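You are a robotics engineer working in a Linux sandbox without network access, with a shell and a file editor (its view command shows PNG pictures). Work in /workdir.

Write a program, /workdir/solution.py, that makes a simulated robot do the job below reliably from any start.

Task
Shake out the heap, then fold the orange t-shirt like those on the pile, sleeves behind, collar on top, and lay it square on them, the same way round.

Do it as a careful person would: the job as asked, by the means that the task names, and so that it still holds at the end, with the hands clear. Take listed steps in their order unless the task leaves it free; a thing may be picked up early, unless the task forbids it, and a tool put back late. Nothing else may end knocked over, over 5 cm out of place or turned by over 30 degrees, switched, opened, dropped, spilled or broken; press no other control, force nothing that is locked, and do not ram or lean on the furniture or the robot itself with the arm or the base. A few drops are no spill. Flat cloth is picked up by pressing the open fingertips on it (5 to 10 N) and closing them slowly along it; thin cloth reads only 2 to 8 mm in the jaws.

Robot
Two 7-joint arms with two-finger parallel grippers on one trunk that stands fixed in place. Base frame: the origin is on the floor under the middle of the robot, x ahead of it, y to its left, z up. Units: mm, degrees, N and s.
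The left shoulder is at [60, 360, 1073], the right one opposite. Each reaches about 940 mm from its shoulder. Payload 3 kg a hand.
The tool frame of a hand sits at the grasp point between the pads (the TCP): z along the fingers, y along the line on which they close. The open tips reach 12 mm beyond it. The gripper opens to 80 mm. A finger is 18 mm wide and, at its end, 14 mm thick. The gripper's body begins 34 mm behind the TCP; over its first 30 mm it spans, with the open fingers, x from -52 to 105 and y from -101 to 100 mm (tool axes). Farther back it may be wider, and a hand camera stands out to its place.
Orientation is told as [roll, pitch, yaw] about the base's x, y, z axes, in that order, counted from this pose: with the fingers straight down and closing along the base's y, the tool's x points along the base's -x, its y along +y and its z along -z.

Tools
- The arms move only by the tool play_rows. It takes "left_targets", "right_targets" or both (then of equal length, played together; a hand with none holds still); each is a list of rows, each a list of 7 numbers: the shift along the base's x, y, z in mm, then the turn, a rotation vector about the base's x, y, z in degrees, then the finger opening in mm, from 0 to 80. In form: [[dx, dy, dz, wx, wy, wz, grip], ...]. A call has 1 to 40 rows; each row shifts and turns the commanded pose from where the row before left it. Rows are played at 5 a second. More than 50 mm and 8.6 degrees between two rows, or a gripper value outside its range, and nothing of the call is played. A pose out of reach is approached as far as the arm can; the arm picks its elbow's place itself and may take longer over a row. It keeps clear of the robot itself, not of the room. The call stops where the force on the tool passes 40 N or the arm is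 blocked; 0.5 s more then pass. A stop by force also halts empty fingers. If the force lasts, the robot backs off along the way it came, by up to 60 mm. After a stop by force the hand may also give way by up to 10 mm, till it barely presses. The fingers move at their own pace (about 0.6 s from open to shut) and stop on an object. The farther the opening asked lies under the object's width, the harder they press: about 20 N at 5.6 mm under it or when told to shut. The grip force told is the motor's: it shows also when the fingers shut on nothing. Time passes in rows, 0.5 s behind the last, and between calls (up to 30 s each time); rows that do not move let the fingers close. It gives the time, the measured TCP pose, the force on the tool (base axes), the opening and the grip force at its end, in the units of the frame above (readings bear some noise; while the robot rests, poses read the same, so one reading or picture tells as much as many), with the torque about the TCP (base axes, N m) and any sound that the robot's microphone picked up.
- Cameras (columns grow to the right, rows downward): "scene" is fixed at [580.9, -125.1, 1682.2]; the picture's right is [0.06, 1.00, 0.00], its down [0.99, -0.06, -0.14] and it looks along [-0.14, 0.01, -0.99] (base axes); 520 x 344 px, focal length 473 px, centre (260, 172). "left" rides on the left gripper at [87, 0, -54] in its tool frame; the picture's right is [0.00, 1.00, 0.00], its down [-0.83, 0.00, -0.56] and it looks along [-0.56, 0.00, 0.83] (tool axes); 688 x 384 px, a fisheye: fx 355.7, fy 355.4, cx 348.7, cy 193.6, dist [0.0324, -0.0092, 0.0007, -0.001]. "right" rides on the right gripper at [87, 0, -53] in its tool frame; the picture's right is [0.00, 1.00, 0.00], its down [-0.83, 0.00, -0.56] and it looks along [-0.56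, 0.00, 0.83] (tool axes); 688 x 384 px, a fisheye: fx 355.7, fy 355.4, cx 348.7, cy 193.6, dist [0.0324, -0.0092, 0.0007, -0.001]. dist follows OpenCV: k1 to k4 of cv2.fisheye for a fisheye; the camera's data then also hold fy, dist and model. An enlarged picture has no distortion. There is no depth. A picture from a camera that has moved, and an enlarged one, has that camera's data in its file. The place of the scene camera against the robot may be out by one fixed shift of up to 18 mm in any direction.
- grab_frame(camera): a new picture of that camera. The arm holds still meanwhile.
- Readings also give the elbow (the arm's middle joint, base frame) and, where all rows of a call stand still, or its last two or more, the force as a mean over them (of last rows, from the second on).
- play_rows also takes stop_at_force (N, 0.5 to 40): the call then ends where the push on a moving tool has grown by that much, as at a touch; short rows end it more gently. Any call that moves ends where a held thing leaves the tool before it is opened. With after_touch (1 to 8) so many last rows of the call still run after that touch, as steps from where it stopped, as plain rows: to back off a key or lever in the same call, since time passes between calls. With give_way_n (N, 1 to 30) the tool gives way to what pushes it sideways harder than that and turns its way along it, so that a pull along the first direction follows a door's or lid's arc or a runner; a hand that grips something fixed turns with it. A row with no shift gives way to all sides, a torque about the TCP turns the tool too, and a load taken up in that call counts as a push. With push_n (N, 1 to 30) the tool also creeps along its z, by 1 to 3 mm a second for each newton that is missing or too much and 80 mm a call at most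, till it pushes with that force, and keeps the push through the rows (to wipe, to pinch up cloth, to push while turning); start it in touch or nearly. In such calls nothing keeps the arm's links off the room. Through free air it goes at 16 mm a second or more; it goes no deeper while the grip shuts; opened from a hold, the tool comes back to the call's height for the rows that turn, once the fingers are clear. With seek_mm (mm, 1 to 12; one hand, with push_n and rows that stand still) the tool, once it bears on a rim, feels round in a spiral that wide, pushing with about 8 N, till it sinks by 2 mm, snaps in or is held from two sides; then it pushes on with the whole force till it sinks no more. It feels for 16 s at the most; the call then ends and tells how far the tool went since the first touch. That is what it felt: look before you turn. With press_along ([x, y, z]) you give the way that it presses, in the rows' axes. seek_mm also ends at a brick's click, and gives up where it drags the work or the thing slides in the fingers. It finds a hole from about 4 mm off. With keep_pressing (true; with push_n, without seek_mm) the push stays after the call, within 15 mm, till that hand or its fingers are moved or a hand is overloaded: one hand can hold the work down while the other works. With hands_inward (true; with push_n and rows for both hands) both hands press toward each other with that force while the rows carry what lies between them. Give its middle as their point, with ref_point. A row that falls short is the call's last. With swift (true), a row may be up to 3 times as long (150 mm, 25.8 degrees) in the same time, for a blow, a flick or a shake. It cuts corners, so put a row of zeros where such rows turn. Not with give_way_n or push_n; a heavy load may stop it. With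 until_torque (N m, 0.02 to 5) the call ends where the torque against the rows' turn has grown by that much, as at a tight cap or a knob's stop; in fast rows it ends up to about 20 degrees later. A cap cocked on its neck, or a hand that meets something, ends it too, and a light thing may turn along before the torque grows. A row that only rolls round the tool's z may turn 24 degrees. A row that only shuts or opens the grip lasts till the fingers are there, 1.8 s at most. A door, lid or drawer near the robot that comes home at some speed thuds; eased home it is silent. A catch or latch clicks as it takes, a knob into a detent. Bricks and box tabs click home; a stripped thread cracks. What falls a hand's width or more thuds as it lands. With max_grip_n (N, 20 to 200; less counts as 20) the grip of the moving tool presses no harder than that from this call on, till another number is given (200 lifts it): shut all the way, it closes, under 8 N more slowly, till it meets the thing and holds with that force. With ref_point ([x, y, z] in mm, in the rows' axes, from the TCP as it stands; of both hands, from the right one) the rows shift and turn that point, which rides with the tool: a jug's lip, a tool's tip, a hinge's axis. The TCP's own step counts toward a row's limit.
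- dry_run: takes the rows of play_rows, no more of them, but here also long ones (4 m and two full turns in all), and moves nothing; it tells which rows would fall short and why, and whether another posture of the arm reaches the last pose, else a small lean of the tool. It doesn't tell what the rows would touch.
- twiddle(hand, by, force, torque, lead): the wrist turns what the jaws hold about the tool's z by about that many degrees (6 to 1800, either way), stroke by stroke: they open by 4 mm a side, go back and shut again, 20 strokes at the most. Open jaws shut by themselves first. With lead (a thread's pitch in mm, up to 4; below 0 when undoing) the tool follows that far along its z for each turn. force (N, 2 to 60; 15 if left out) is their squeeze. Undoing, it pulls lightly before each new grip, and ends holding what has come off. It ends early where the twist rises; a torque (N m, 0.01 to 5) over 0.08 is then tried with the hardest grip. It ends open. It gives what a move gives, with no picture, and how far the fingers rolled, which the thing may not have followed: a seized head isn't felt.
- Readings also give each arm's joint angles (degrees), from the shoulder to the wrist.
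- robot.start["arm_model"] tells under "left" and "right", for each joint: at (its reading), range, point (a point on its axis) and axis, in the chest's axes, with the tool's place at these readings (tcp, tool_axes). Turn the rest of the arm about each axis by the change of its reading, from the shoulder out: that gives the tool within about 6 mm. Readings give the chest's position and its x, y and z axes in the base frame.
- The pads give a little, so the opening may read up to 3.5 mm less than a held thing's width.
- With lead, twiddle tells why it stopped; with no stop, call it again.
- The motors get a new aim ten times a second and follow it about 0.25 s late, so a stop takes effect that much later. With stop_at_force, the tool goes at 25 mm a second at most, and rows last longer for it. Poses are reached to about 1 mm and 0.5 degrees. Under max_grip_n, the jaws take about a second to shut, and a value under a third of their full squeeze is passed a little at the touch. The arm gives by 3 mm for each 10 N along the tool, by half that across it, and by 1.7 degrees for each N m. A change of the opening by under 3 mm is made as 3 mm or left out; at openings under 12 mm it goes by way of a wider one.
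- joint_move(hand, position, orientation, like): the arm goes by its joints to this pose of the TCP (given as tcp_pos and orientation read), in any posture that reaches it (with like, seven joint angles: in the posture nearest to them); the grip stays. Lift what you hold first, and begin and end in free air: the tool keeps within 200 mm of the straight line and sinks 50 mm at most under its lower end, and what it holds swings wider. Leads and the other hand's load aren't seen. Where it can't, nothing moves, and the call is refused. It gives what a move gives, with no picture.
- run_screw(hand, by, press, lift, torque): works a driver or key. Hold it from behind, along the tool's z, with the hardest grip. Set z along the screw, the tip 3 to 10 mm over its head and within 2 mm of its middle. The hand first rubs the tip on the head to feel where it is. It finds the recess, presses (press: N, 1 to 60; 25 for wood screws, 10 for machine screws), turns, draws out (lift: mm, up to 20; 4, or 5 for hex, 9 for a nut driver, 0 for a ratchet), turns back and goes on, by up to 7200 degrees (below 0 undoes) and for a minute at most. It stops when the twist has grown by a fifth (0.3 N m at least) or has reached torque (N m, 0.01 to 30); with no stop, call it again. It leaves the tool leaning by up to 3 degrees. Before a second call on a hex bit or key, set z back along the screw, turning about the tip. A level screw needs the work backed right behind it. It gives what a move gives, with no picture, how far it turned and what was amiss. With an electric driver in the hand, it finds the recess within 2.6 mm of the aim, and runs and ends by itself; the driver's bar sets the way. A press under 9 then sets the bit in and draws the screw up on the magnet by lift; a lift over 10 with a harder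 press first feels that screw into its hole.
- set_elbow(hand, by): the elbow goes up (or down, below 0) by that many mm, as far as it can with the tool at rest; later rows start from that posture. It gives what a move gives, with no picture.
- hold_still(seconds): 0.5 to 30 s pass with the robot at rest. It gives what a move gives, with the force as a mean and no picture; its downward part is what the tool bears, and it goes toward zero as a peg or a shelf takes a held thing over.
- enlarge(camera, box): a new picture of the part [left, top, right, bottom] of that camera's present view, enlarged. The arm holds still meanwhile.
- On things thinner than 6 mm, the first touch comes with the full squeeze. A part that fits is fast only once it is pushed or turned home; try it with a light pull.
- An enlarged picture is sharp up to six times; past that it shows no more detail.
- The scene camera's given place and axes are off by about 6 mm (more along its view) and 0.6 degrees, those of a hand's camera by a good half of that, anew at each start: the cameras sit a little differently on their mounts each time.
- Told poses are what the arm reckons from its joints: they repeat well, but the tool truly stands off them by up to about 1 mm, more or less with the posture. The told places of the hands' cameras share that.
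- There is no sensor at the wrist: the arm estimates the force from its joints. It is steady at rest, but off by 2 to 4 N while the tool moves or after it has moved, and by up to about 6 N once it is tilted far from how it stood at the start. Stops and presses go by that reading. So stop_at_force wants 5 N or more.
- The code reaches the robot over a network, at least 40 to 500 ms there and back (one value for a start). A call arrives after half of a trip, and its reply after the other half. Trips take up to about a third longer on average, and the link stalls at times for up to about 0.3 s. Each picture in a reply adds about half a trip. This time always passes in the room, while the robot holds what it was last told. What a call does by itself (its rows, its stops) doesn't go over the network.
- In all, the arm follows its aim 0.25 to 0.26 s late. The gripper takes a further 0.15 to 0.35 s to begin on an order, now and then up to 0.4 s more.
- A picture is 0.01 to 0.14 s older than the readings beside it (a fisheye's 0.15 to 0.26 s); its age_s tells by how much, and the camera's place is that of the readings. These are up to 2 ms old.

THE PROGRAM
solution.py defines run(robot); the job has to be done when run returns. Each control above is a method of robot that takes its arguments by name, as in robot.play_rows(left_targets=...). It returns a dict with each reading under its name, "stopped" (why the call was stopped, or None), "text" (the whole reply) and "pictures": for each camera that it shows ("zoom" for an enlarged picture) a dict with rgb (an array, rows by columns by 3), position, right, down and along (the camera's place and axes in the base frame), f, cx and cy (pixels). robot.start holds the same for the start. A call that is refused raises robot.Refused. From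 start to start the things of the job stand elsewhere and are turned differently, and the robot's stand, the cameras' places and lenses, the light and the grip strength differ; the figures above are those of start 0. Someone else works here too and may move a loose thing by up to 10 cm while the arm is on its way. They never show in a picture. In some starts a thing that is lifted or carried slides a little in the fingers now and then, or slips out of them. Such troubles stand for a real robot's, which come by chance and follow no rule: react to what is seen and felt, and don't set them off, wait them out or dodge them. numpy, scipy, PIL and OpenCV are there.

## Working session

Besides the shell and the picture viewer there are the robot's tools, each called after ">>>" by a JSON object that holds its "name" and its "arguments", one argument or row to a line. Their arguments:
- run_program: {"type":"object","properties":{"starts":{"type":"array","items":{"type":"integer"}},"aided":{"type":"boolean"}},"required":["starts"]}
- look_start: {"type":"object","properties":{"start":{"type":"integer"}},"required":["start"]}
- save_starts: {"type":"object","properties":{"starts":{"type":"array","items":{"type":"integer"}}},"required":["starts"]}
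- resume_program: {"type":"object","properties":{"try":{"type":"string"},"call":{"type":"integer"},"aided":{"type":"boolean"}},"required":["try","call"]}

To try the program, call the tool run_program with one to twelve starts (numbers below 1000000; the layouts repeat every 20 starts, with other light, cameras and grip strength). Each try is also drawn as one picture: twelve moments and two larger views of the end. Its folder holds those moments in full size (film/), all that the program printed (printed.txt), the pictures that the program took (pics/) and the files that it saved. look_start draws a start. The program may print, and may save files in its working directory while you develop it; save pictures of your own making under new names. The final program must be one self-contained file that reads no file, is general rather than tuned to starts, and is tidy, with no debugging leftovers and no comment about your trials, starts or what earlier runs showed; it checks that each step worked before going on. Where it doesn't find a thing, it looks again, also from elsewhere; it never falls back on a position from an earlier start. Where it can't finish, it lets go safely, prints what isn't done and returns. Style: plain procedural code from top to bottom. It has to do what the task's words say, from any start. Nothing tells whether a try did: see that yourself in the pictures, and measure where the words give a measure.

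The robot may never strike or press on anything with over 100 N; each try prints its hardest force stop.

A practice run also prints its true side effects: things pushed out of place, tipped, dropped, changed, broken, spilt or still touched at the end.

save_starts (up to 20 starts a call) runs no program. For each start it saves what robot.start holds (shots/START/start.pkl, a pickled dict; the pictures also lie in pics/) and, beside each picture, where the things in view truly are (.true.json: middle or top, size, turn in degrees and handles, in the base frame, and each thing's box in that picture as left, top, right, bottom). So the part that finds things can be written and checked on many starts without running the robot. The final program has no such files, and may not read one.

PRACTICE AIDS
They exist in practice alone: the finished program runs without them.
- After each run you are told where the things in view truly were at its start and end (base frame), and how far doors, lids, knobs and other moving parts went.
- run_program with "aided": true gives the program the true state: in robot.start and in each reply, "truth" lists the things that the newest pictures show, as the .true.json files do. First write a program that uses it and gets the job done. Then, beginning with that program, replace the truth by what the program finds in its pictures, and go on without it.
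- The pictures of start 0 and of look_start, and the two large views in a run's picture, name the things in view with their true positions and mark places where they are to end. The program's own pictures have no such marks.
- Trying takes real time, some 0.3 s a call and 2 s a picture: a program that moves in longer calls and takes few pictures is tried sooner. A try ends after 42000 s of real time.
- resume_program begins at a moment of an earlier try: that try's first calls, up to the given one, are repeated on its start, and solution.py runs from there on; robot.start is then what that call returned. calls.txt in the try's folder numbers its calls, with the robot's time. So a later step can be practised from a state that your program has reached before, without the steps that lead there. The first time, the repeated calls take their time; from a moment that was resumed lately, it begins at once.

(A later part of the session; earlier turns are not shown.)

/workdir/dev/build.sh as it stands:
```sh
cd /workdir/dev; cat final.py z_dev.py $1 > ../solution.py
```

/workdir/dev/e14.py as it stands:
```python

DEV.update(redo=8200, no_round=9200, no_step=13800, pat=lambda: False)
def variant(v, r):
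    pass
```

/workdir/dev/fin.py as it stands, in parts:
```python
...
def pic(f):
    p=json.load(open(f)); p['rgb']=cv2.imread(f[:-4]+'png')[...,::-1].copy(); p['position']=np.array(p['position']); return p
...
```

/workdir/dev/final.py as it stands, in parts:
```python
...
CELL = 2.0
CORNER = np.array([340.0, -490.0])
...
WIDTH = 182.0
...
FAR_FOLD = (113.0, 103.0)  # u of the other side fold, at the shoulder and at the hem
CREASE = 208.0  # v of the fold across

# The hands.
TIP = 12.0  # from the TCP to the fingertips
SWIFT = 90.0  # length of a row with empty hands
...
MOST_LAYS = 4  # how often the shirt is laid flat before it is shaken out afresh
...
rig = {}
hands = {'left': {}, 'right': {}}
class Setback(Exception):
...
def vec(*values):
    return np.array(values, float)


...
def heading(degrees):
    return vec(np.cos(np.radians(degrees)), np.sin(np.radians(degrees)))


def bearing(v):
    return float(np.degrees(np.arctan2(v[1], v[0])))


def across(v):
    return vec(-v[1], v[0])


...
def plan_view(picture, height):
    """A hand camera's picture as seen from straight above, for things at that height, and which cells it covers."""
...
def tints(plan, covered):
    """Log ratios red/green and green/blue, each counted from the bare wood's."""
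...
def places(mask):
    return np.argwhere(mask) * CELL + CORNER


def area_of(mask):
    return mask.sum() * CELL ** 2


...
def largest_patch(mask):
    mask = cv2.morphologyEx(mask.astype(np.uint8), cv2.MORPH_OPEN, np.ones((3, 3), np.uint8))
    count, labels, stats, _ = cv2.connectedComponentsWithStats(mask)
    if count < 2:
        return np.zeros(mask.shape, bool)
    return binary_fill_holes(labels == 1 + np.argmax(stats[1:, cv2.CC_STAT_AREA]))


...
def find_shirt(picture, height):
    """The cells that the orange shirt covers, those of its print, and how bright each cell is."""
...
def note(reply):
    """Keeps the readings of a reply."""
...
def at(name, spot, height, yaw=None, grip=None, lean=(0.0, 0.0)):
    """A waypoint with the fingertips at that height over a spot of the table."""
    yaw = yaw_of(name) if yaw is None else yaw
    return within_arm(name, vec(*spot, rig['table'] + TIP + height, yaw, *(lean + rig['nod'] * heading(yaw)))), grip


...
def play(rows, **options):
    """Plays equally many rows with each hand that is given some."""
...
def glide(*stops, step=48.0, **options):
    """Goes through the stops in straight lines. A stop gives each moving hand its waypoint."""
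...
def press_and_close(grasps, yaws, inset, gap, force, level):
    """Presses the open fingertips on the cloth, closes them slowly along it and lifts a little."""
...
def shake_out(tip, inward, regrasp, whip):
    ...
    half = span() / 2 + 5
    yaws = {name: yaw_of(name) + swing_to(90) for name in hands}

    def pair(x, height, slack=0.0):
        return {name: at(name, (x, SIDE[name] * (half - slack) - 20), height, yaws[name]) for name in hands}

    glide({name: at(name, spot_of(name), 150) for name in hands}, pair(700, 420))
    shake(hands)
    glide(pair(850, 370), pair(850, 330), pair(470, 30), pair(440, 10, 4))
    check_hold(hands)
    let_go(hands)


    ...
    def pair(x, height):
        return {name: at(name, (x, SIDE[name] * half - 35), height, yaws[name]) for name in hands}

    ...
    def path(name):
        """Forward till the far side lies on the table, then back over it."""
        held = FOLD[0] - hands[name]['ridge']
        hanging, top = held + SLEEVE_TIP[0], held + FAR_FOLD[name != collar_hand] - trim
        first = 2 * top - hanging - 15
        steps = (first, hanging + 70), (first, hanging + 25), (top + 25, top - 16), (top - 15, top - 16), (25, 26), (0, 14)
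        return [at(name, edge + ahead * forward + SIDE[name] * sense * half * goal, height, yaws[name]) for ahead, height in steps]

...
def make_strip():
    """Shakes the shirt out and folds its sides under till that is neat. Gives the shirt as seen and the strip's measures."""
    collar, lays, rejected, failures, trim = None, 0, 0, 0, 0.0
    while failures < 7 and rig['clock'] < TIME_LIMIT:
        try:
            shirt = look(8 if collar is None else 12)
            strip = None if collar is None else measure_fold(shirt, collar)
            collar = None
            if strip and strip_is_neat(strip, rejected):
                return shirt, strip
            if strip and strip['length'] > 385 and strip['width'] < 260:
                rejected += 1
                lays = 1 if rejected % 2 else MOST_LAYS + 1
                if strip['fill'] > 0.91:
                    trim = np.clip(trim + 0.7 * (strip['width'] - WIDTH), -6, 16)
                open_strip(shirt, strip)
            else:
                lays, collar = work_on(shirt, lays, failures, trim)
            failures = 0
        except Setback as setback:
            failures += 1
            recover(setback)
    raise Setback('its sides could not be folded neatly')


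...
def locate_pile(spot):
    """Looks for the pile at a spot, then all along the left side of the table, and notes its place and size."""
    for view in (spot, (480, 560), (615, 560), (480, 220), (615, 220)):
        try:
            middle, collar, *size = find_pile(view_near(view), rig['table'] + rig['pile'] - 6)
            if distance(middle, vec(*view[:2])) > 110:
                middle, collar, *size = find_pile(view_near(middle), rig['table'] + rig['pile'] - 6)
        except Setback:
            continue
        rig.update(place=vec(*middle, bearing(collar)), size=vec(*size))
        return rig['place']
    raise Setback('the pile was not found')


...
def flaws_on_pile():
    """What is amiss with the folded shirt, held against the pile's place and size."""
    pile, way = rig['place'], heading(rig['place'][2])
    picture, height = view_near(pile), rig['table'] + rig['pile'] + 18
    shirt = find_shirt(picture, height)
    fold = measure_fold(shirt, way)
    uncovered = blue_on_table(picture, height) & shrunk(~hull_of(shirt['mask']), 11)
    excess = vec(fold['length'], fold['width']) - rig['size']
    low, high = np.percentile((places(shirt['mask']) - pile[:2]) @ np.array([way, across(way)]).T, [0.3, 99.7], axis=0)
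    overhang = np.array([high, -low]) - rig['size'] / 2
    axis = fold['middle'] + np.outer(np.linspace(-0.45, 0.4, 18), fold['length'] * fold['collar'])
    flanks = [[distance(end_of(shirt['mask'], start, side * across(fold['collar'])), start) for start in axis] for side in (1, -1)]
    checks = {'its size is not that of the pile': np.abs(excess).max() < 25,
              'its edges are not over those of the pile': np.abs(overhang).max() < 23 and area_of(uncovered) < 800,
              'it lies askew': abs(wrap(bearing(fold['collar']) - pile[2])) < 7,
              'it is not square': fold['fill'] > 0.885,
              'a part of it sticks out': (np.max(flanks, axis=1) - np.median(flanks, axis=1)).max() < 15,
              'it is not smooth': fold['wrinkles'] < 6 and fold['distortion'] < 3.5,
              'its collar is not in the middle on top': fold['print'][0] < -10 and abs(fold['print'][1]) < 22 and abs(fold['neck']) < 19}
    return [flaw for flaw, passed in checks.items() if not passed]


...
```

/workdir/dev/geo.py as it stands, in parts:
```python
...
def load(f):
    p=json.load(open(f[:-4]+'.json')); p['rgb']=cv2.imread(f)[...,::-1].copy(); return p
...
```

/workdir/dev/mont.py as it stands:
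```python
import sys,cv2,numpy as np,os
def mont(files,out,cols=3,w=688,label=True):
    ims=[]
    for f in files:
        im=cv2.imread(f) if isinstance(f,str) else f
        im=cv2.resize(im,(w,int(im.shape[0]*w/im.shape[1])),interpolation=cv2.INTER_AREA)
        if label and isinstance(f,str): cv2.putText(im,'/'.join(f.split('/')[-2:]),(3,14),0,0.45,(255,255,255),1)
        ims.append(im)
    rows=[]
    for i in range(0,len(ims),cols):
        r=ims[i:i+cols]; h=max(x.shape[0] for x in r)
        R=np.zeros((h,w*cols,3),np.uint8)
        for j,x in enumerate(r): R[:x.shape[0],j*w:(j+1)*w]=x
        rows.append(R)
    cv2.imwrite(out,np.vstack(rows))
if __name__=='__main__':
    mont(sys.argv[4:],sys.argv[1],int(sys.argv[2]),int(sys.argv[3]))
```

```bash
cd /workdir; cat > dev/te.py <<'E'
import sys; sys.path.insert(0,'/workdir/dev')
from fin import *
for k in range(112,124):
    fs=sorted(glob.glob('/workdir/runs/021_start%d/pics/*_right.json'%k),key=lambda f:int(f.split('/')[-1].split('_')[0]))
    f=[f for f in fs if pic(f)['position'][2]>1300][0]
    plan,cov=plan_view(pic(f),738); red,yellow=tints(plan,cov)
    wood=cov&(red>-0.12)&(red<0.1)&(np.abs(yellow)<0.18)
    wood&=plan[...,0]>0.55*np.median(plan[wood,0])
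    t=largest_patch(wood)
    print(k,[ (y,CORNER[0]+CELL*np.argmax(t[:,int((y-CORNER[1])/CELL)])) for y in (-400,-250,-100,50,200,350)])
E
python3 dev/te.py; python3 - <<'E'
import glob,re,numpy as np
out=[]
for f in sorted(glob.glob('/workdir/runs/01[6-8]_start*/log.txt')):
    L=[l for l in open(f) if re.match(r'\s*\d+\s+[\d.]+ ',l)]
    for a,b in zip(L,L[1:]):
        w=lambda l:(l.split()+['']*4)[2]
        if w(a).startswith('glide<press_and_close') and (w(b).startswith('press_and_close') or w(b)=='STOP'):
            for h,p,g in re.findall(r'([LR]) \[([^\]]*)\] miss \d+ gap (\S+) F',a):
                p=np.array(p.split(','),float)
                if p[0]<480: out.append((p[0],p[1],float(g),'STOP' if 'passed its limit' in b else ''))
out.sort()
for lo,hi in ((380,420),(420,430),(430,436),(436,442),(442,450),(450,460),(460,480)):
    s=[o for o in out if lo<=o[0]<hi]; print(lo,hi,len(s),'stops',[(o[0],o[2]) for o in s if o[3]],'gaps',sorted(set(round(o[2]) for o in s)))
E
```

```text
112 [(-400, np.float64(398.0)), (-250, np.float64(398.0)), (-100, np.float64(400.0)), (50, np.float64(402.0)), (200, np.float64(402.0)), (350, np.float64(400.0))]
113 [(-400, np.float64(402.0)), (-250, np.float64(400.0)), (-100, np.float64(402.0)), (50, np.float64(404.0)), (200, np.float64(404.0)), (350, np.float64(404.0))]
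114 [(-400, np.float64(398.0)), (-250, np.float64(400.0)), (-100, np.float64(402.0)), (50, np.float64(402.0)), (200, np.float64(402.0)), (350, np.float64(402.0))]
115 [(-400, np.float64(400.0)), (-250, np.float64(400.0)), (-100, np.float64(404.0)), (50, np.float64(404.0)), (200, np.float64(404.0)), (350, np.float64(404.0))]
116 [(-400, np.float64(402.0)), (-250, np.float64(400.0)), (-100, np.float64(404.0)), (50, np.float64(404.0)), (200, np.float64(404.0)), (350, np.float64(402.0))]
117 [(-400, np.float64(402.0)), (-250, np.float64(400.0)), (-100, np.float64(404.0)), (50, np.float64(402.0)), (200, np.float64(402.0)), (350, np.float64(402.0))]
118 [(-400, np.float64(402.0)), (-250, np.float64(404.0)), (-100, np.float64(406.0)), (50, np.float64(406.0)), (200, np.float64(406.0)), (350, np.float64(406.0))]
119 [(-400, np.float64(408.0)), (-250, np.float64(408.0)), (-100, np.float64(410.0)), (50, np.float64(412.0)), (200, np.float64(412.0)), (350, np.float64(414.0))]
120 [(-400, np.float64(412.0)), (-250, np.float64(408.0)), (-100, np.float64(408.0)), (50, np.float64(408.0)), (200, np.float64(408.0)), (350, np.float64(406.0))]
121 [(-400, np.float64(400.0)), (-250, np.float64(400.0)), (-100, np.float64(402.0)), (50, np.float64(402.0)), (200, np.float64(400.0)), (350, np.float64(400.0))]
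122 [(-400, np.float64(402.0)), (-250, np.float64(400.0)), (-100, np.float64(404.0)), (50, np.float64(406.0)), (200, np.float64(404.0)), (350, np.float64(404.0))]
123 [(-400, np.float64(408.0)), (-250, np.float64(408.0)), (-100, np.float64(408.0)), (50, np.float64(408.0)), (200, np.float64(408.0)), (350, np.float64(406.0))]
380 420 2 stops [] gaps [58]
420 430 5 stops [] gaps [58]
430 436 7 stops [] gaps [57, 58]
436 442 11 stops [(np.float64(436.0), 58.1), (np.float64(438.0), 57.8), (np.float64(441.0), 57.5)] gaps [44, 58]
442 450 25 stops [(np.float64(442.0), 57.8), (np.float64(442.0), 57.9), (np.float64(444.0), 58.0), (np.float64(446.0), 58.0), (np.float64(449.0), 57.8)] gaps [44, 58]
450 460 30 stops [] gaps [44, 58]
460 480 15 stops [] gaps [44, 58]
```

```bash
cd /workdir; cat > dev/r3.py <<'E'


def run(robot):
    global call
    rig.update(robot=robot, clock=0.0, nod=0.0, table=738.0, pile=40.0)
    note(robot.start)
    for hand in hands.values():
        hand.update(grip=80.0)
    real = call
    def logged(control, **a):
        t = rig['clock']
        r = real(control, **a)
        if 'push_n' in a:
            n = 'left'
            print('   %.1f s' % (rig['clock'] - t), np.round(hands[n]['pose'][:4]).tolist(), 'gap', hands[n]['gap'], 'F', r[n + '_wrist_force'], 'J', np.round(r[n + '_joint angles']).astype(int).tolist(), (r['stopped'] or '')[:80])
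        return r
    call = logged
    for x, y, way in ((438, 205, 20), (438, 60, 20), (430, 60, 20), (446, 60, 20), (420, 60, 20), (466, 300, 20), (446, 205, 20), (430, 205, 20), (438, 205, 80)):
        print(x, y, way)
        inward = heading(way)
        try:
            press_and_close({'left': (vec(x, y), inward)}, {'left': way - 90}, 0.0, 58.0, 7, 0.0) if False else None
            down = {'left': at('left', (x, y), 15, way - 90, 58.0)}
            glide({'left': (down['left'][0] + (0, 0, 60, 0, 0, 0), 58.0)}, step=SWIFT)
            glide(down)
            play({'left': [[*(inward * (-1) ** k), 0, 0, 0, 0, o] for k, o in enumerate(np.r_[np.linspace(58, 0, 11), 0, 0])]}, push_n=7)
        except Setback:
            pass
        play({'left': [[0, 0, 15, 0, 0, 0, 58]] * 2})
E
cat dev/final.py dev/r3.py > solution.py
```

```text
(no output)
```

>>> {"name": "resume_program", "arguments": {
  "try": "021_start122",
  "call": 6
}}

```text
start 122: the program ran to its end; ended at 82 s after 36 calls; force stops 2, the hardest at 40 N; side effects: none; picture: runs/023_start122/film.png
truly, at the start (base frame, mm): small t-shirt middle [612.0, -149.0, 772.0], its own corners (two of the hem, then the upper outer ends) [[691.0, -145.0, 741.0], [619.0, -154.0, 741.0], [563.0, -51.0, 741.0], [667.0, -226.0, 741.0]], the middle of its top edge [528.0, -127.0, 745.0], 20% lying open
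truly, at the end (base frame, mm): small t-shirt middle [612.0, -149.0, 772.0], its own corners (two of the hem, then the upper outer ends) [[691.0, -145.0, 741.0], [619.0, -154.0, 741.0], [563.0, -51.0, 741.0], [667.0, -226.0, 741.0]], the middle of its top edge [528.0, -127.0, 745.0], 20% lying open; folded t-shirt middle [650.0, 445.0, 771.0], turned -92.0 degrees; folded t-shirt middle [660.0, 435.0, 750.0], turned -95.0 degrees
438 205 20
   3.5 s [437.0, 205.0, 752.0, -70.0] gap 0.0 F [-2.2, -1.3, 7.0] J [10, 23, 7, 150, -24, 7, -29] 
438 60 20
   3.5 s [438.0, 60.0, 753.0, -70.0] gap 0.0 F [-2.1, -0.5, 7.0] J [22, 29, 13, 137, -24, 16, -14] 
430 60 20
   3.7 s [431.0, 60.0, 752.0, -70.0] gap 0.0 F [-0.2, -0.5, 6.3] J [22, 29, 13, 138, -24, 15, -13] 
446 60 20
   3.7 s [447.0, 60.0, 752.0, -70.0] gap 0.0 F [-2.0, 0.1, 8.4] J [20, 30, 13, 136, -24, 16, -14] 
420 60 20
   3.0 s [420.0, 61.0, 752.0, -70.0] gap 6.5 F [0.8, -2.2, 0.9] J [22, 28, 13, 140, -26, 14, -11] stopped in row 10 (left hand): the force on the tool passed its limit at 40 N (t
466 300 20
   3.7 s [466.0, 301.0, 752.0, -70.0] gap 0.0 F [-1.6, -0.6, 6.7] J [-4, 24, 8, 150, -24, 7, -43] 
446 205 20
   3.2 s [446.0, 206.0, 752.0, -70.0] gap 0.0 F [-1.7, -1.6, 2.5] J [6, 24, 10, 149, -27, 9, -28] stopped in row 11 (left hand): the force on the tool passed its limit at 40 N (t
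430 205 20
   3.4 s [430.0, 206.0, 752.0, -70.0] gap 0.0 F [-0.7, -0.9, 6.5] J [7, 23, 9, 151, -30, 7, -25] 
438 205 80
   3.2 s [439.0, 205.0, 752.0, -10.0] gap 0.0 F [-1.6, -4.2, 8.7] J [15, 23, 4, 151, -14, 6, 23]
```

```bash
cd /workdir; python3 - <<'E'
import glob,json,numpy as np
for d in sorted(glob.glob('shots/*'),key=lambda s:int(s.split('/')[-1])):
    out={}
    for f in glob.glob(d+'/pics/*.true.json'):
        for th in json.load(open(f))['things']:
            if 'folded' in th['name']: out[th['centre'][2]]=th
    if len(out)==2:
        g,b=[out[k] for k in sorted(out)]
        a=np.radians(b['yaw']+90); w=np.array([np.cos(a),np.sin(a)]); n=np.array([-w[1],w[0]])
        dd=np.array(g['centre'][:2])-b['centre'][:2]
        print(d, b['centre'], b['yaw'], 'green-blue along %.0f across %.0f'%(dd@w,dd@n), 'turn',g['yaw']-b['yaw'])
# the ends of batch 021: orange, blue, green
E=[(112,569,483,572,471,-100,580,453,-101),(113,624,398,637,393,-78,651,392,-79),(114,618,520,635,507,-101,644,490,-101),(115,599,512,602,504,-98,615,488,-97),(116,574,393,584,390,-94,594,380,-95),(117,572,432,586,431,-61,600,424,-62),(118,603,385,612,390,-75,626,389,-76),(119,612,401,616,392,-92,626,382,-92),(120,566,458,574,458,-65,589,450,-64),(121,587,470,597,466,-117,603,459,-116),(122,634,454,640,446,-91,654,436,-91),(123,604,385,615,388,-55,628,385,-55)]
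import sys; sys.path.insert(0,'dev')
from fin import *
for k,ox,oy,bx,by,byaw,gx,gy,gyaw in E:
    fs=sorted(glob.glob('/workdir/runs/021_start%d/pics/*_left.json'%k),key=lambda f:int(f.split('/')[-1].split('_')[0]))
    P=places(find_shirt(pic(fs[-1]),796)['mask']); s=''
    for c,yaw in (((bx,by),byaw),((gx,gy),gyaw)):
        w=heading(yaw+90); F=np.array([w,across(w)]).T; lo,hi=np.percentile((P-c)@F,[0.3,99.7],axis=0)
        s+=' | far %+3.0f near %+3.0f L %+3.0f R %+3.0f'%(hi[0]+1-114.5,-lo[0]+1-114.5,hi[1]+1-94.5,-lo[1]+1-94.5)
    w=heading(byaw+90); print(k,s,'  green-blue',np.round(vec(gx-bx,gy-by)@np.array([w,across(w)]).T))
E
```

```text
shots/0 [594.0, 464.0, 771.0] -66.0 green-blue along 9 across -9 turn -3.0
shots/1 [597.0, 464.0, 771.0] -119.0 green-blue along 7 across -5 turn -2.0
shots/6 [630.0, 390.0, 771.0] -65.0 green-blue along 9 across -9 turn -2.0
shots/8 [625.0, 437.0, 771.0] -63.0 green-blue along 8 across -11 turn -2.0
shots/9 [593.0, 415.0, 771.0] -99.0 green-blue along 11 across -13 turn -2.0
shots/10 [621.0, 396.0, 771.0] -69.0 green-blue along 11 across -7 turn -3.0
shots/11 [563.0, 382.0, 771.0] -92.0 green-blue along 11 across -10 turn -2.0
shots/13 [647.0, 392.0, 771.0] -81.0 green-blue along 13 across -2 turn -2.0
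shots/16 [588.0, 393.0, 771.0] -97.0 green-blue along 11 across -14 turn -3.0
shots/18 [624.0, 391.0, 771.0] -79.0 green-blue along 13 across -1 turn -2.0
shots/19 [618.0, 387.0, 771.0] -94.0 green-blue along 11 across -12 turn -2.0
112  | far  -5 near  -4 L +10 R -11 | far -16 near  +8 L +27 R -28   green-blue [ 11. -16.]
113  | far -12 near  +2 L +13 R -11 | far -26 near +17 L +18 R -14   green-blue [13. -4.]
114  | far -24 near +19 L +10 R -14 | far -36 near +31 L +25 R -29   green-blue [ 12. -15.]
115  | far  +7 near  -7 L  +4 R -16 | far  -7 near  +7 L +17 R -29   green-blue [ 15. -14.]
116  | far  +1 near  +5 L  -5 R  -1 | far  -9 near +16 L  +5 R  -9   green-blue [11. -9.]
117  | far  -9 near  +8 L  +6 R -14 | far -17 near +18 L +20 R -27   green-blue [  9. -13.]
118  | far -11 near  +7 L  -1 R  +9 | far -25 near +20 L  +4 R  +3   green-blue [13. -5.]
119  | far  +3 near  -7 L +13 R  -8 | far  -7 near  +3 L +23 R -18   green-blue [ 10. -10.]
120  | far  -4 near  +1 L +10 R  -1 | far -15 near +10 L +23 R -14   green-blue [ 10. -14.]
121  | far  -2 near  -2 L  -6 R  -2 | far -11 near  +6 L  -3 R  -5   green-blue [ 9. -4.]
122  | far  +3 near  -4 L  +9 R  -2 | far -11 near +10 L +18 R -12   green-blue [ 14. -10.]
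123  | far -12 near  +1 L  -1 R -20 | far -21 near +10 L  +9 R -30   green-blue [  9. -10.]
```

```bash
cd /workdir; python3 - <<'E'
p='dev/final.py'; s=open(p).read()
def rep(a,b):
    global s
    assert s.count(a)==1,a
    s=s.replace(a,b)
rep("CREASE = 208.0  # v of the fold across\n","CREASE = 208.0  # v of the fold across\nSTAGGER = np.array([6.0, -9.0])  # from the middle of the pile's top shirt to that of the whole pile: along it, across it\n")
rep("        rig.update(place=vec(*middle, bearing(collar)), size=vec(*size))\n","        rig.update(place=vec(*(middle + STAGGER @ (collar, across(collar))), bearing(collar)), size=vec(*size))\n")
rep("glide(pair(850, 370), pair(850, 330), pair(470, 30), pair(440, 10, 4))","glide(pair(875, 370), pair(875, 330), pair(505, 30), pair(475, 10, 4))")
rep("lays = 1 if rejected % 2 else MOST_LAYS + 1","lays = 1 if rejected % 3 else MOST_LAYS + 1")
rep("trim + 0.7 * (strip['width'] - WIDTH), -6, 16)","trim + 0.5 * (strip['width'] - WIDTH), -5, 14)")
rep("np.abs(overhang).max() < 23 and area_of(uncovered) < 800","overhang.min() > -17 and overhang.max() < 23 and area_of(uncovered) < 800")
open(p,'w').write(s)
E
diff dev/final_021.py dev/final.py; sh dev/build.sh e14.py; cd dev; (timeout 400 python3 m12.py 0 1 2 3 2>&1 | grep -v "felt" | tail -24); cat m12.py | head -50; cp final.py ../solution.py
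```

```text
32a33
> STAGGER = np.array([6.0, -9.0])  # from the middle of the pile's top shirt to that of the whole pile: along it, across it
633c634
<     glide(pair(850, 370), pair(850, 330), pair(470, 30), pair(440, 10, 4))
---
>     glide(pair(875, 370), pair(875, 330), pair(505, 30), pair(475, 10, 4))
763c764
<                 lays = 1 if rejected % 2 else MOST_LAYS + 1
---
>                 lays = 1 if rejected % 3 else MOST_LAYS + 1
765c766
<                     trim = np.clip(trim + 0.7 * (strip['width'] - WIDTH), -6, 16)
---
>                     trim = np.clip(trim + 0.5 * (strip['width'] - WIDTH), -5, 14)
788c789
<         rig.update(place=vec(*middle, bearing(collar)), size=vec(*size))
---
>         rig.update(place=vec(*(middle + STAGGER @ (collar, across(collar))), bearing(collar)), size=vec(*size))
961c962
<               'its edges are not over those of the pile': np.abs(overhang).max() < 23 and area_of(uncovered) < 800,
---
>               'its edges are not over those of the pile': overhang.min() > -17 and overhang.max() < 23 and area_of(uncovered) < 800,
   clock 475
   9 246.0 flaws []
  14 452.7 flaws []
  14 472.8 flaws []
== layout 2 hyp 2 up 0
251 s: folding again, since dev
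The shirt lies folded on the pile.
   clock 480
   7 249.2 flaws []
  12 457.7 flaws []
  12 477.6 flaws []
== layout 3 hyp 0 up 1
250 s: folding again, since dev
  !! t=434 pr<call<let_go<fold_in_half<g<h<lay_on_pile miss 0 near 39 low 774 right J6=-31 [565. 256. 937.] [581. 129. 937.]
  !! t=436 pr<call<fold_in_half<g<h<lay_on_pile miss 112 near 87 low 922 right J7=-208 [ 612.  355. 1010.] [ 534.   30. 1010.]
  !! t=439 pr<call<stand_by<pat_down<lay_on_pile miss 221 near 244 low 1016 right J6=-32 [ 578.  193. 1010.] [ 680. -440. 1080.]
  !! t=454 pr<call<stand_by<view_near<flaws_on_pile<g<lay_on_pile miss 201 near 447 low 1033 right J6=-32 [ 615.  193. 1158.] [ 680. -440. 1080.]
  !! t=458 pr<call<stand_by<view_near<top_of_pile<push_pile_home<g<g miss 228 near 335 low 1035 right J6=-32 [ 615.  193. 1158.] [ 680. -440. 1080.]
  !! t=471 pr<call<stand_by<view_near<top_of_pile<push_pile_home<g<g miss 232 near 422 low 978 right J6=-32 [ 615.  376. 1158.] [ 680. -440. 1080.]
The shirt lies folded on the pile.
   clock 476
   8 247.8 flaws []
  13 454.3 flaws []
  13 474.0 flaws []
from mock import *
D='/tmp/mock%d'%os.getpid(); os.makedirs(D,exist_ok=True); os.chdir(D)
PILES={0:(594,464,24),1:(597,464,-29),2:(650,445,-2),3:(632,390,32),4:(624,480,-19),5:(629,476,-18),6:(630,390,25),7:(643,456,-21),8:(625,437,27),9:(593,415,-9),10:(621,396,21),11:(563,382,-2),13:(647,392,9),17:(604,434,26),18:(624,391,11)}
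import arms,mock
mock.body=lambda h,q:arms.body(h,q)[0]
def jm(s,hand,position,orientation,like):
    s.P[hand]=np.array(position,float); s.T[hand]=geo.ori(*orientation); s.q[hand]=geo.ik(hand,s.P[hand],s.T[hand],like)[0]; return s.reply()
Robot.joint_move=jm
_pr=Robot.play_rows
def pr(s,left_targets=None,right_targets=None,**o):
    if o.get('stop_at_force')==6:
        h='left' if left_targets else 'right'; s.P[h][2]=752+44*(s.P[h][1]>230); s.t+=5
        r=s.reply(); r['stopped']='touch'; return r
    s.floor=754.6+44*(s.M['state']=='packet')
    r=_pr(s,left_targets,right_targets,**o)
    for h in s.q: r[h+'_finger_gap']=max(s.g[h],7)
    return r
Robot.play_rows=pr
def tee(G,c,w,L,W):
    h=[(W/2,-L/2),(W/2,L/2-18),(54,L/2),(30,L/2-12)]; h+=[(-u,v) for u,v in h[::-1]]
    return poly(G,[c+v*w+u*G['across'](w) for u,v in h])
def trial(k,hyp,up):
    print('== layout',k,'hyp',hyp,'up',up); open('log.txt','w')
    G=load(); R=Robot(k); vec=G['vec']; M=R.M={'pile':vec(*PILES[k]),'state':'heap','strips':0}
    G['save']=lambda *a:None; G['front_is_up']=lambda *a:up or M['state']!='diag'
    def after(name,f):
        g=G[name]
        def h(*a,**kw):
            r=g(*a,**kw); f(r,*a); return r
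        G[name]=h
    after('slide_pile',lambda r,p,g,l:M.update(pile=g)); after('shake_out',lambda *a:M.update(state='diag')); after('lay_flat',lambda *a:M.update(state='flat'))
    after('fold_sides',lambda r,*a:M.update(state='strip',collar=r,strips=M['strips']+1)); after('fold_in_half',lambda *a:M.update(state='packet'))
    def off(*a): M.update(state='heap'); G['DEV']['redo']=0
    after('carry_to_middle',off)
    def fp(*a):
        if M['state']=='packet': raise G['Setback']('hidden')
        return (M['pile'][:2],G['heading'](M['pile'][2]),213,177)
    G['find_pile']=fp; G['blue_on_table']=lambda *a:np.zeros(G['CELLS'],bool)
    def patch():
        f=sys._getframe(2); tag=M['state']
        if tag=='heap':
            if f.f_code.co_name!='shake_out': return poly(G,[(520,-200),(700,-240),(710,-80),(560,-30)]),None
            e=G['spot_of']('right'); d=G['unit'](vec(470,190)-e); M['n']=M.get('n',0)+1; L=490 if M['n']>1 else 400
            return poly(G,[e,e+300*d+60*G['across'](d),e+L*d,e+300*d-60*G['across'](d)]),None
        if tag=='flat': return G['silhouette'](vec(635,-25+(44,-44)[hyp%2],(0,180)[hyp%2],(0,180)[k//2%2],128))>0,None
        if tag=='diag':
            a,b=vec(440,215),vec(440,-255); A,C=vec(145,15),vec(-235,310)
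            g=[(A,C),(C,A),(A*(-1,1),C*(-1,1)),(C*(-1,1),A*(-1,1)),(C,C*(-1,1))][hyp]
            n=-G['across'](G['unit'](g[1]-g[0])); lie=vec(0,0,G['bearing'](b-a)-G['bearing'](g[1]-g[0]),G['bearing'](n),g[0]@n)
            lie[:2]=(a+b)/2-G['on_table'](lie,(g[0]+g[1])/2); return G['silhouette'](lie)>0,None
```

```bash
cd /workdir; sed -n 50,80p dev/m12.py; cp dev/final.py /tmp/new.py; cat dev/final_021.py dev/z_dev.py dev/e14.py > solution.py; cd dev; echo OLD; (timeout 280 python3 m12.py 3 6 8 17 2>&1 | grep "==\|!!" | cut -c1-150); cd ..; sh dev/build.sh e14.py; cd dev; echo NEW; (timeout 280 python3 m12.py 3 6 8 17 2>&1 | grep "==\|!!" | cut -c1-150); cp final.py ../solution.py
```

```text
            lie[:2]=(a+b)/2-G['on_table'](lie,(g[0]+g[1])/2); return G['silhouette'](lie)>0,None
        if tag=='strip': return tee(G,vec(615,-95),M['collar'],428,182 if M['strips']>1 else 230),vec(615,-95)+60*M['collar']
        w=G['heading'](M['pile'][2]); return tee(G,M['pile'][:2],w,215,182),M['pile'][:2]-35*w
    def fs(p,z):
        m,c=patch()
        return {'mask':m,'print':rect(G,c,vec(1,0),55,55) if c is not None else m&False,'light':np.zeros(G['CELLS'],np.float32)}
    G['find_shirt']=fs
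    G['run'](R)
    print('   clock %.0f'%R.t)
    for l in open('log.txt'):
        if any(w in l for w in (' END','File','Error','flaws','SETBACK','felt'))and 'miss' not in l: print(l.rstrip()[:130])
for k in map(int,sys.argv[1:]): trial(k,k%4 if k%3 else (k+1)%4,k%2)
OLD
== layout 3 hyp 0 up 1
== layout 6 hyp 3 up 0
== layout 8 hyp 0 up 0
== layout 17 hyp 1 up 1
NEW
== layout 3 hyp 0 up 1
  !! t=434 pr<call<let_go<fold_in_half<g<h<lay_on_pile miss 0 near 39 low 774 right J6=-31 [565. 256. 937.] [581. 129. 937.]
  !! t=436 pr<call<fold_in_half<g<h<lay_on_pile miss 112 near 87 low 922 right J7=-208 [ 612.  355. 1010.] [ 534.   30. 1010.]
  !! t=439 pr<call<stand_by<pat_down<lay_on_pile miss 221 near 244 low 1016 right J6=-32 [ 578.  193. 1010.] [ 680. -440. 1080.]
  !! t=454 pr<call<stand_by<view_near<flaws_on_pile<g<lay_on_pile miss 201 near 447 low 1033 right J6=-32 [ 615.  193. 1158.] [ 680. -440. 1080.]
  !! t=458 pr<call<stand_by<view_near<top_of_pile<push_pile_home<g<g miss 228 near 335 low 1035 right J6=-32 [ 615.  193. 1158.] [ 680. -440. 1080.]
  !! t=471 pr<call<stand_by<view_near<top_of_pile<push_pile_home<g<g miss 232 near 422 low 978 right J6=-32 [ 615.  376. 1158.] [ 680. -440. 1080.]
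== layout 6 hyp 3 up 0
== layout 8 hyp 0 up 0
== layout 17 hyp 1 up 1
```

```bash
cd /workdir; cp dev/final.py dev/final_024.py; cp dev/final.py solution.py; python3 -m py_compile solution.py; tail -2 solution.py
```

```text
        recover(setback)
    print('Not done with the shirt: %s.' % '; '.join(flaws) if flaws else 'The shirt lies folded on the pile.')
```

>>> {"name": "run_program", "arguments": {
  "starts": [124,125,126,127,128,129,130,131,133,134,142,143]
}}

```text
start 124: the program ran to its end; ended at 288 s after 129 calls; force stops 0; side effects: none; picture: runs/024_start124/film.png
truly, at the start (base frame, mm): small t-shirt middle [615.0, -127.0, 775.0], its own corners (two of the hem, then the upper outer ends) [[622.0, -83.0, 741.0], [642.0, -133.0, 742.0], [624.0, -243.0, 741.0], [557.0, -87.0, 741.0]], the middle of its top edge [614.0, -157.0, 796.0], 18% lying open; folded t-shirt middle [624.0, 480.0, 771.0], turned -109.0 degrees; folded t-shirt middle [630.0, 471.0, 750.0], turned -111.0 degrees
truly, at the end (base frame, mm): small t-shirt middle [613.0, 480.0, 795.0], its own corners (two of the hem, then the upper outer ends) [[691.0, 469.0, 785.0], [669.0, 415.0, 785.0], [685.0, 494.0, 798.0], [652.0, 448.0, 787.0]], the middle of its top edge [727.0, 451.0, 775.0], 29% lying open; purple towel middle [908.0, 522.0, 758.0], its own corners [[886.0, 590.0, 743.0], [816.0, 443.0, 743.0], [1026.0, 425.0, 743.0], [906.0, 577.0, 788.0]], 32% lying open
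The shirt lies folded on the pile.

start 125: the program ran to its end; ended at 558 s after 232 calls; force stops 0; side effects: none; picture: runs/024_start125/film.png
truly, at the start (base frame, mm): small t-shirt middle [618.0, -131.0, 772.0], its own corners (two of the hem, then the upper outer ends) [[539.0, -136.0, 741.0], [611.0, -127.0, 741.0], [667.0, -229.0, 741.0], [563.0, -54.0, 741.0]], the middle of its top edge [702.0, -153.0, 745.0], 21% lying open
truly, at the end (base frame, mm): small t-shirt middle [614.0, 467.0, 795.0], its own corners (two of the hem, then the upper outer ends) [[694.0, 436.0, 786.0], [671.0, 418.0, 791.0], [679.0, 493.0, 796.0], [654.0, 413.0, 796.0]], the middle of its top edge [723.0, 430.0, 783.0], 28% lying open; folded t-shirt middle [620.0, 473.0, 771.0], turned -107.0 degrees; folded t-shirt middle [626.0, 461.0, 750.0], turned -108.0 degrees; purple towel middle [908.0, 522.0, 758.0], its own corners [[886.0, 590.0, 743.0], [816.0, 443.0, 743.0], [1026.0, 425.0, 743.0], [906.0, 577.0, 788.0]], 32% lying open
The shirt lies folded on the pile.

start 126: the program ran to its end; ended at 646 s after 275 calls; force stops 0; side effects: none; picture: runs/024_start126/film.png
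truly, at the start (base frame, mm): small t-shirt middle [615.0, -127.0, 775.0], its own corners (two of the hem, then the upper outer ends) [[622.0, -83.0, 741.0], [642.0, -133.0, 742.0], [624.0, -243.0, 741.0], [557.0, -87.0, 741.0]], the middle of its top edge [614.0, -157.0, 796.0], 18% lying open; folded t-shirt middle [630.0, 390.0, 771.0], turned -65.0 degrees; folded t-shirt middle [642.0, 386.0, 750.0], turned -67.0 degrees
truly, at the end (base frame, mm): small t-shirt middle [621.0, 374.0, 794.0], its own corners (two of the hem, then the upper outer ends) [[682.0, 456.0, 792.0], [718.0, 373.0, 788.0], [668.0, 430.0, 795.0], [664.0, 383.0, 789.0]], the middle of its top edge [719.0, 430.0, 782.0], 29% lying open; folded t-shirt middle [620.0, 377.0, 771.0], turned -62.0 degrees; folded t-shirt middle [634.0, 370.0, 750.0], turned -62.0 degrees; purple towel middle [908.0, 522.0, 758.0], its own corners [[886.0, 590.0, 743.0], [816.0, 443.0, 743.0], [1026.0, 425.0, 743.0], [906.0, 577.0, 788.0]], 32% lying open
The shirt lies folded on the pile.

start 127: the program ran to its end; ended at 889 s after 396 calls; force stops 0; side effects: none; picture: runs/024_start127/film.png
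truly, at the start (base frame, mm): small t-shirt middle [618.0, -131.0, 772.0], its own corners (two of the hem, then the upper outer ends) [[539.0, -136.0, 741.0], [611.0, -127.0, 741.0], [667.0, -229.0, 741.0], [563.0, -54.0, 741.0]], the middle of its top edge [702.0, -153.0, 745.0], 21% lying open
truly, at the end (base frame, mm): small t-shirt middle [623.0, 439.0, 795.0], its own corners (two of the hem, then the upper outer ends) [[723.0, 435.0, 788.0], [700.0, 405.0, 794.0], [672.0, 460.0, 795.0], [647.0, 373.0, 802.0]], the middle of its top edge [724.0, 397.0, 784.0], 26% lying open; folded t-shirt middle [627.0, 452.0, 771.0], turned -109.0 degrees; folded t-shirt middle [634.0, 439.0, 750.0], turned -109.0 degrees; purple towel middle [908.0, 522.0, 758.0], its own corners [[886.0, 590.0, 743.0], [816.0, 443.0, 743.0], [1026.0, 425.0, 743.0], [906.0, 577.0, 788.0]], 32% lying open
386 s: folding again, since its size is not that of the pile and it is not square and it is not smooth
507 s: the shirt does not hang out to its full length
The shirt lies folded on the pile.

start 128: the program ran to its end; ended at 854 s after 391 calls; force stops 0; side effects: none; picture: runs/024_start128/film.png
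truly, at the start (base frame, mm): small t-shirt middle [615.0, -127.0, 775.0], its own corners (two of the hem, then the upper outer ends) [[622.0, -83.0, 741.0], [642.0, -133.0, 742.0], [624.0, -243.0, 741.0], [557.0, -87.0, 741.0]], the middle of its top edge [614.0, -157.0, 796.0], 18% lying open; folded t-shirt middle [625.0, 437.0, 771.0], turned -63.0 degrees; folded t-shirt middle [638.0, 431.0, 750.0], turned -65.0 degrees
truly, at the end (base frame, mm): small t-shirt middle [607.0, 407.0, 795.0], its own corners (two of the hem, then the upper outer ends) [[655.0, 495.0, 786.0], [677.0, 448.0, 790.0], [626.0, 447.0, 789.0], [669.0, 383.0, 802.0]], the middle of its top edge [721.0, 442.0, 782.0], 27% lying open; folded t-shirt middle [605.0, 419.0, 771.0], turned -62.0 degrees; folded t-shirt middle [621.0, 411.0, 750.0], turned -62.0 degrees; purple towel middle [908.0, 522.0, 758.0], its own corners [[886.0, 590.0, 743.0], [816.0, 443.0, 743.0], [1026.0, 425.0, 743.0], [906.0, 577.0, 788.0]], 32% lying open
563 s: folding again, since its size is not that of the pile
The shirt lies folded on the pile.

start 129: the program ran to its end; ended at 293 s after 124 calls; force stops 0; side effects: none; picture: runs/024_start129/film.png
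truly, at the start (base frame, mm): small t-shirt middle [615.0, -153.0, 775.0], its own corners (two of the hem, then the upper outer ends) [[608.0, -197.0, 741.0], [588.0, -147.0, 742.0], [606.0, -37.0, 741.0], [673.0, -193.0, 741.0]], the middle of its top edge [616.0, -124.0, 797.0], 18% lying open
truly, at the end (base frame, mm): small t-shirt middle [581.0, 396.0, 794.0], its own corners (two of the hem, then the upper outer ends) [[660.0, 411.0, 783.0], [654.0, 360.0, 798.0], [636.0, 398.0, 789.0], [636.0, 355.0, 795.0]], the middle of its top edge [694.0, 375.0, 781.0], 29% lying open; folded t-shirt middle [594.0, 394.0, 750.0], turned -97.0 degrees; purple towel middle [908.0, 523.0, 758.0], its own corners [[886.0, 590.0, 743.0], [816.0, 443.0, 743.0], [1026.0, 425.0, 743.0], [906.0, 577.0, 788.0]], 32% lying open
The shirt lies folded on the pile.

start 130: the program ran to its end; ended at 863 s after 331 calls; force stops 0; side effects: none; picture: runs/024_start130/film.png
truly, at the start (base frame, mm): small t-shirt middle [615.0, -127.0, 775.0], its own corners (two of the hem, then the upper outer ends) [[622.0, -83.0, 741.0], [642.0, -133.0, 742.0], [624.0, -243.0, 741.0], [557.0, -87.0, 741.0]], the middle of its top edge [614.0, -156.0, 796.0], 18% lying open; folded t-shirt middle [621.0, 396.0, 771.0], turned -69.0 degrees; folded t-shirt middle [634.0, 394.0, 750.0], turned -72.0 degrees
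truly, at the end (base frame, mm): small t-shirt middle [610.0, 376.0, 796.0], its own corners (two of the hem, then the upper outer ends) [[669.0, 408.0, 794.0], [714.0, 385.0, 788.0], [633.0, 442.0, 800.0], [656.0, 392.0, 795.0]], the middle of its top edge [720.0, 415.0, 782.0], 27% lying open; folded t-shirt middle [609.0, 380.0, 771.0], turned -67.0 degrees; folded t-shirt middle [624.0, 373.0, 750.0], turned -67.0 degrees; purple towel middle [908.0, 523.0, 758.0], its own corners [[886.0, 590.0, 743.0], [816.0, 443.0, 743.0], [1026.0, 425.0, 743.0], [906.0, 577.0, 788.0]], 32% lying open
98 s: the shirt does not hang out to its full length
190 s: the shirt does not hang out to its full length
574 s: the shirt does not hang out to its full length
The shirt lies folded on the pile.

start 131: the program ran to its end; ended at 1883 s after 826 calls; force stops 1, the hardest at 40 N; side effects: none; picture: runs/024_start131/film.png
truly, at the start (base frame, mm): small t-shirt middle [618.0, -131.0, 772.0], its own corners (two of the hem, then the upper outer ends) [[539.0, -135.0, 741.0], [611.0, -126.0, 741.0], [667.0, -229.0, 741.0], [563.0, -54.0, 741.0]], the middle of its top edge [702.0, -153.0, 745.0], 21% lying open; folded t-shirt middle [563.0, 382.0, 771.0], turned -92.0 degrees; folded t-shirt middle [574.0, 372.0, 750.0], turned -94.0 degrees
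truly, at the end (base frame, mm): small t-shirt middle [555.0, 366.0, 796.0], its own corners (two of the hem, then the upper outer ends) [[649.0, 398.0, 783.0], [620.0, 333.0, 793.0], [600.0, 361.0, 790.0], [588.0, 332.0, 811.0]], the middle of its top edge [671.0, 362.0, 781.0], 27% lying open; folded t-shirt middle [554.0, 376.0, 771.0], turned -91.0 degrees; folded t-shirt middle [565.0, 368.0, 750.0], turned -91.0 degrees; purple towel middle [908.0, 523.0, 758.0], its own corners [[886.0, 590.0, 743.0], [816.0, 443.0, 743.0], [1026.0, 425.0, 743.0], [906.0, 577.0, 788.0]], 32% lying open
423 s: folding again, since its edges are not over those of the pile
804 s: folding again, since its edges are not over those of the pile
1086 s: folding again, since its edges are not over those of the pile
Not done with the shirt: its edges are not over those of the pile.

start 133: the program ran to its end; ended at 615 s after 233 calls; force stops 1, the hardest at 40 N; side effects: none; picture: runs/024_start133/film.png
truly, at the start (base frame, mm): small t-shirt middle [618.0, -131.0, 772.0], its own corners (two of the hem, then the upper outer ends) [[539.0, -135.0, 741.0], [611.0, -126.0, 741.0], [667.0, -229.0, 741.0], [563.0, -54.0, 741.0]], the middle of its top edge [702.0, -153.0, 745.0], 21% lying open; folded t-shirt middle [647.0, 392.0, 771.0], turned -81.0 degrees; folded t-shirt middle [660.0, 392.0, 750.0], turned -83.0 degrees
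truly, at the end (base frame, mm): small t-shirt middle [639.0, 373.0, 797.0], its own corners (two of the hem, then the upper outer ends) [[713.0, 385.0, 793.0], [736.0, 366.0, 792.0], [672.0, 430.0, 798.0], [687.0, 382.0, 788.0]], the middle of its top edge [749.0, 386.0, 783.0], 27% lying open; folded t-shirt middle [639.0, 383.0, 771.0], turned -79.0 degrees; folded t-shirt middle [653.0, 381.0, 750.0], turned -79.0 degrees; purple towel middle [908.0, 523.0, 758.0], its own corners [[886.0, 590.0, 743.0], [816.0, 443.0, 743.0], [1026.0, 425.0, 743.0], [906.0, 577.0, 788.0]], 32% lying open
107 s: the shirt does not hang out to its full length
The shirt lies folded on the pile.

start 134: the program ran to its end; ended at 273 s after 124 calls; force stops 1, the hardest at 40 N; side effects: none; picture: runs/024_start134/film.png
truly, at the start (base frame, mm): small t-shirt middle [612.0, -149.0, 772.0], its own corners (two of the hem, then the upper outer ends) [[691.0, -145.0, 741.0], [619.0, -154.0, 741.0], [563.0, -51.0, 741.0], [667.0, -226.0, 741.0]], the middle of its top edge [528.0, -127.0, 745.0], 20% lying open
truly, at the end (base frame, mm): small t-shirt middle [609.0, 498.0, 797.0], its own corners (two of the hem, then the upper outer ends) [[678.0, 497.0, 789.0], [658.0, 425.0, 785.0], [670.0, 512.0, 804.0], [655.0, 474.0, 783.0]], the middle of its top edge [724.0, 478.0, 783.0], 29% lying open; purple towel middle [908.0, 522.0, 758.0], its own corners [[886.0, 590.0, 743.0], [816.0, 443.0, 743.0], [1026.0, 425.0, 743.0], [906.0, 577.0, 788.0]], 32% lying open
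241 s: a move was stopped: stopped in row 5 (left hand): the force on the tool passed its limit at 40 N (the readings are from after the stop); the commanded pose is now the measured one
The shirt lies folded on the pile.

start 142: the program ran to its end; ended at 229 s after 110 calls; force stops 1, the hardest at 40 N; side effects: none; picture: runs/024_start142/film.png
truly, at the start (base frame, mm): small t-shirt middle [612.0, -149.0, 772.0], its own corners (two of the hem, then the upper outer ends) [[691.0, -145.0, 741.0], [619.0, -154.0, 741.0], [563.0, -51.0, 741.0], [667.0, -226.0, 741.0]], the middle of its top edge [528.0, -127.0, 745.0], 20% lying open
truly, at the end (base frame, mm): small t-shirt middle [642.0, 423.0, 795.0], its own corners (two of the hem, then the upper outer ends) [[737.0, 454.0, 786.0], [730.0, 406.0, 791.0], [685.0, 451.0, 797.0], [685.0, 421.0, 787.0]], the middle of its top edge [756.0, 424.0, 782.0], 28% lying open; folded t-shirt middle [641.0, 433.0, 771.0], turned -89.0 degrees; folded t-shirt middle [654.0, 424.0, 750.0], turned -89.0 degrees; purple towel middle [908.0, 523.0, 758.0], its own corners [[886.0, 590.0, 743.0], [816.0, 443.0, 743.0], [1026.0, 425.0, 743.0], [906.0, 577.0, 788.0]], 32% lying open
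216 s: a move was stopped: stopped in row 10 (left hand): the force on the tool passed its limit at 40 N (the readings are from after the stop); the commanded pose is now the measured one
The shirt lies folded on the pile.

start 143: the program ran to its end; ended at 224 s after 109 calls; force stops 0; side effects: none; picture: runs/024_start143/film.png
truly, at the start (base frame, mm): small t-shirt middle [612.0, -149.0, 772.0], its own corners (two of the hem, then the upper outer ends) [[691.0, -145.0, 741.0], [619.0, -154.0, 741.0], [563.0, -51.0, 741.0], [667.0, -226.0, 741.0]], the middle of its top edge [528.0, -127.0, 745.0], 20% lying open
truly, at the end (base frame, mm): small t-shirt middle [617.0, 366.0, 796.0], its own corners (two of the hem, then the upper outer ends) [[670.0, 427.0, 788.0], [690.0, 387.0, 785.0], [614.0, 427.0, 803.0], [645.0, 389.0, 797.0]], the middle of its top edge [706.0, 438.0, 783.0], 27% lying open; folded t-shirt middle [618.0, 373.0, 771.0], turned -53.0 degrees; folded t-shirt middle [631.0, 367.0, 750.0], turned -53.0 degrees; purple towel middle [908.0, 522.0, 758.0], its own corners [[886.0, 590.0, 743.0], [816.0, 443.0, 743.0], [1026.0, 425.0, 743.0], [906.0, 577.0, 788.0]], 32% lying open
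The shirt lies folded on the pile.
```

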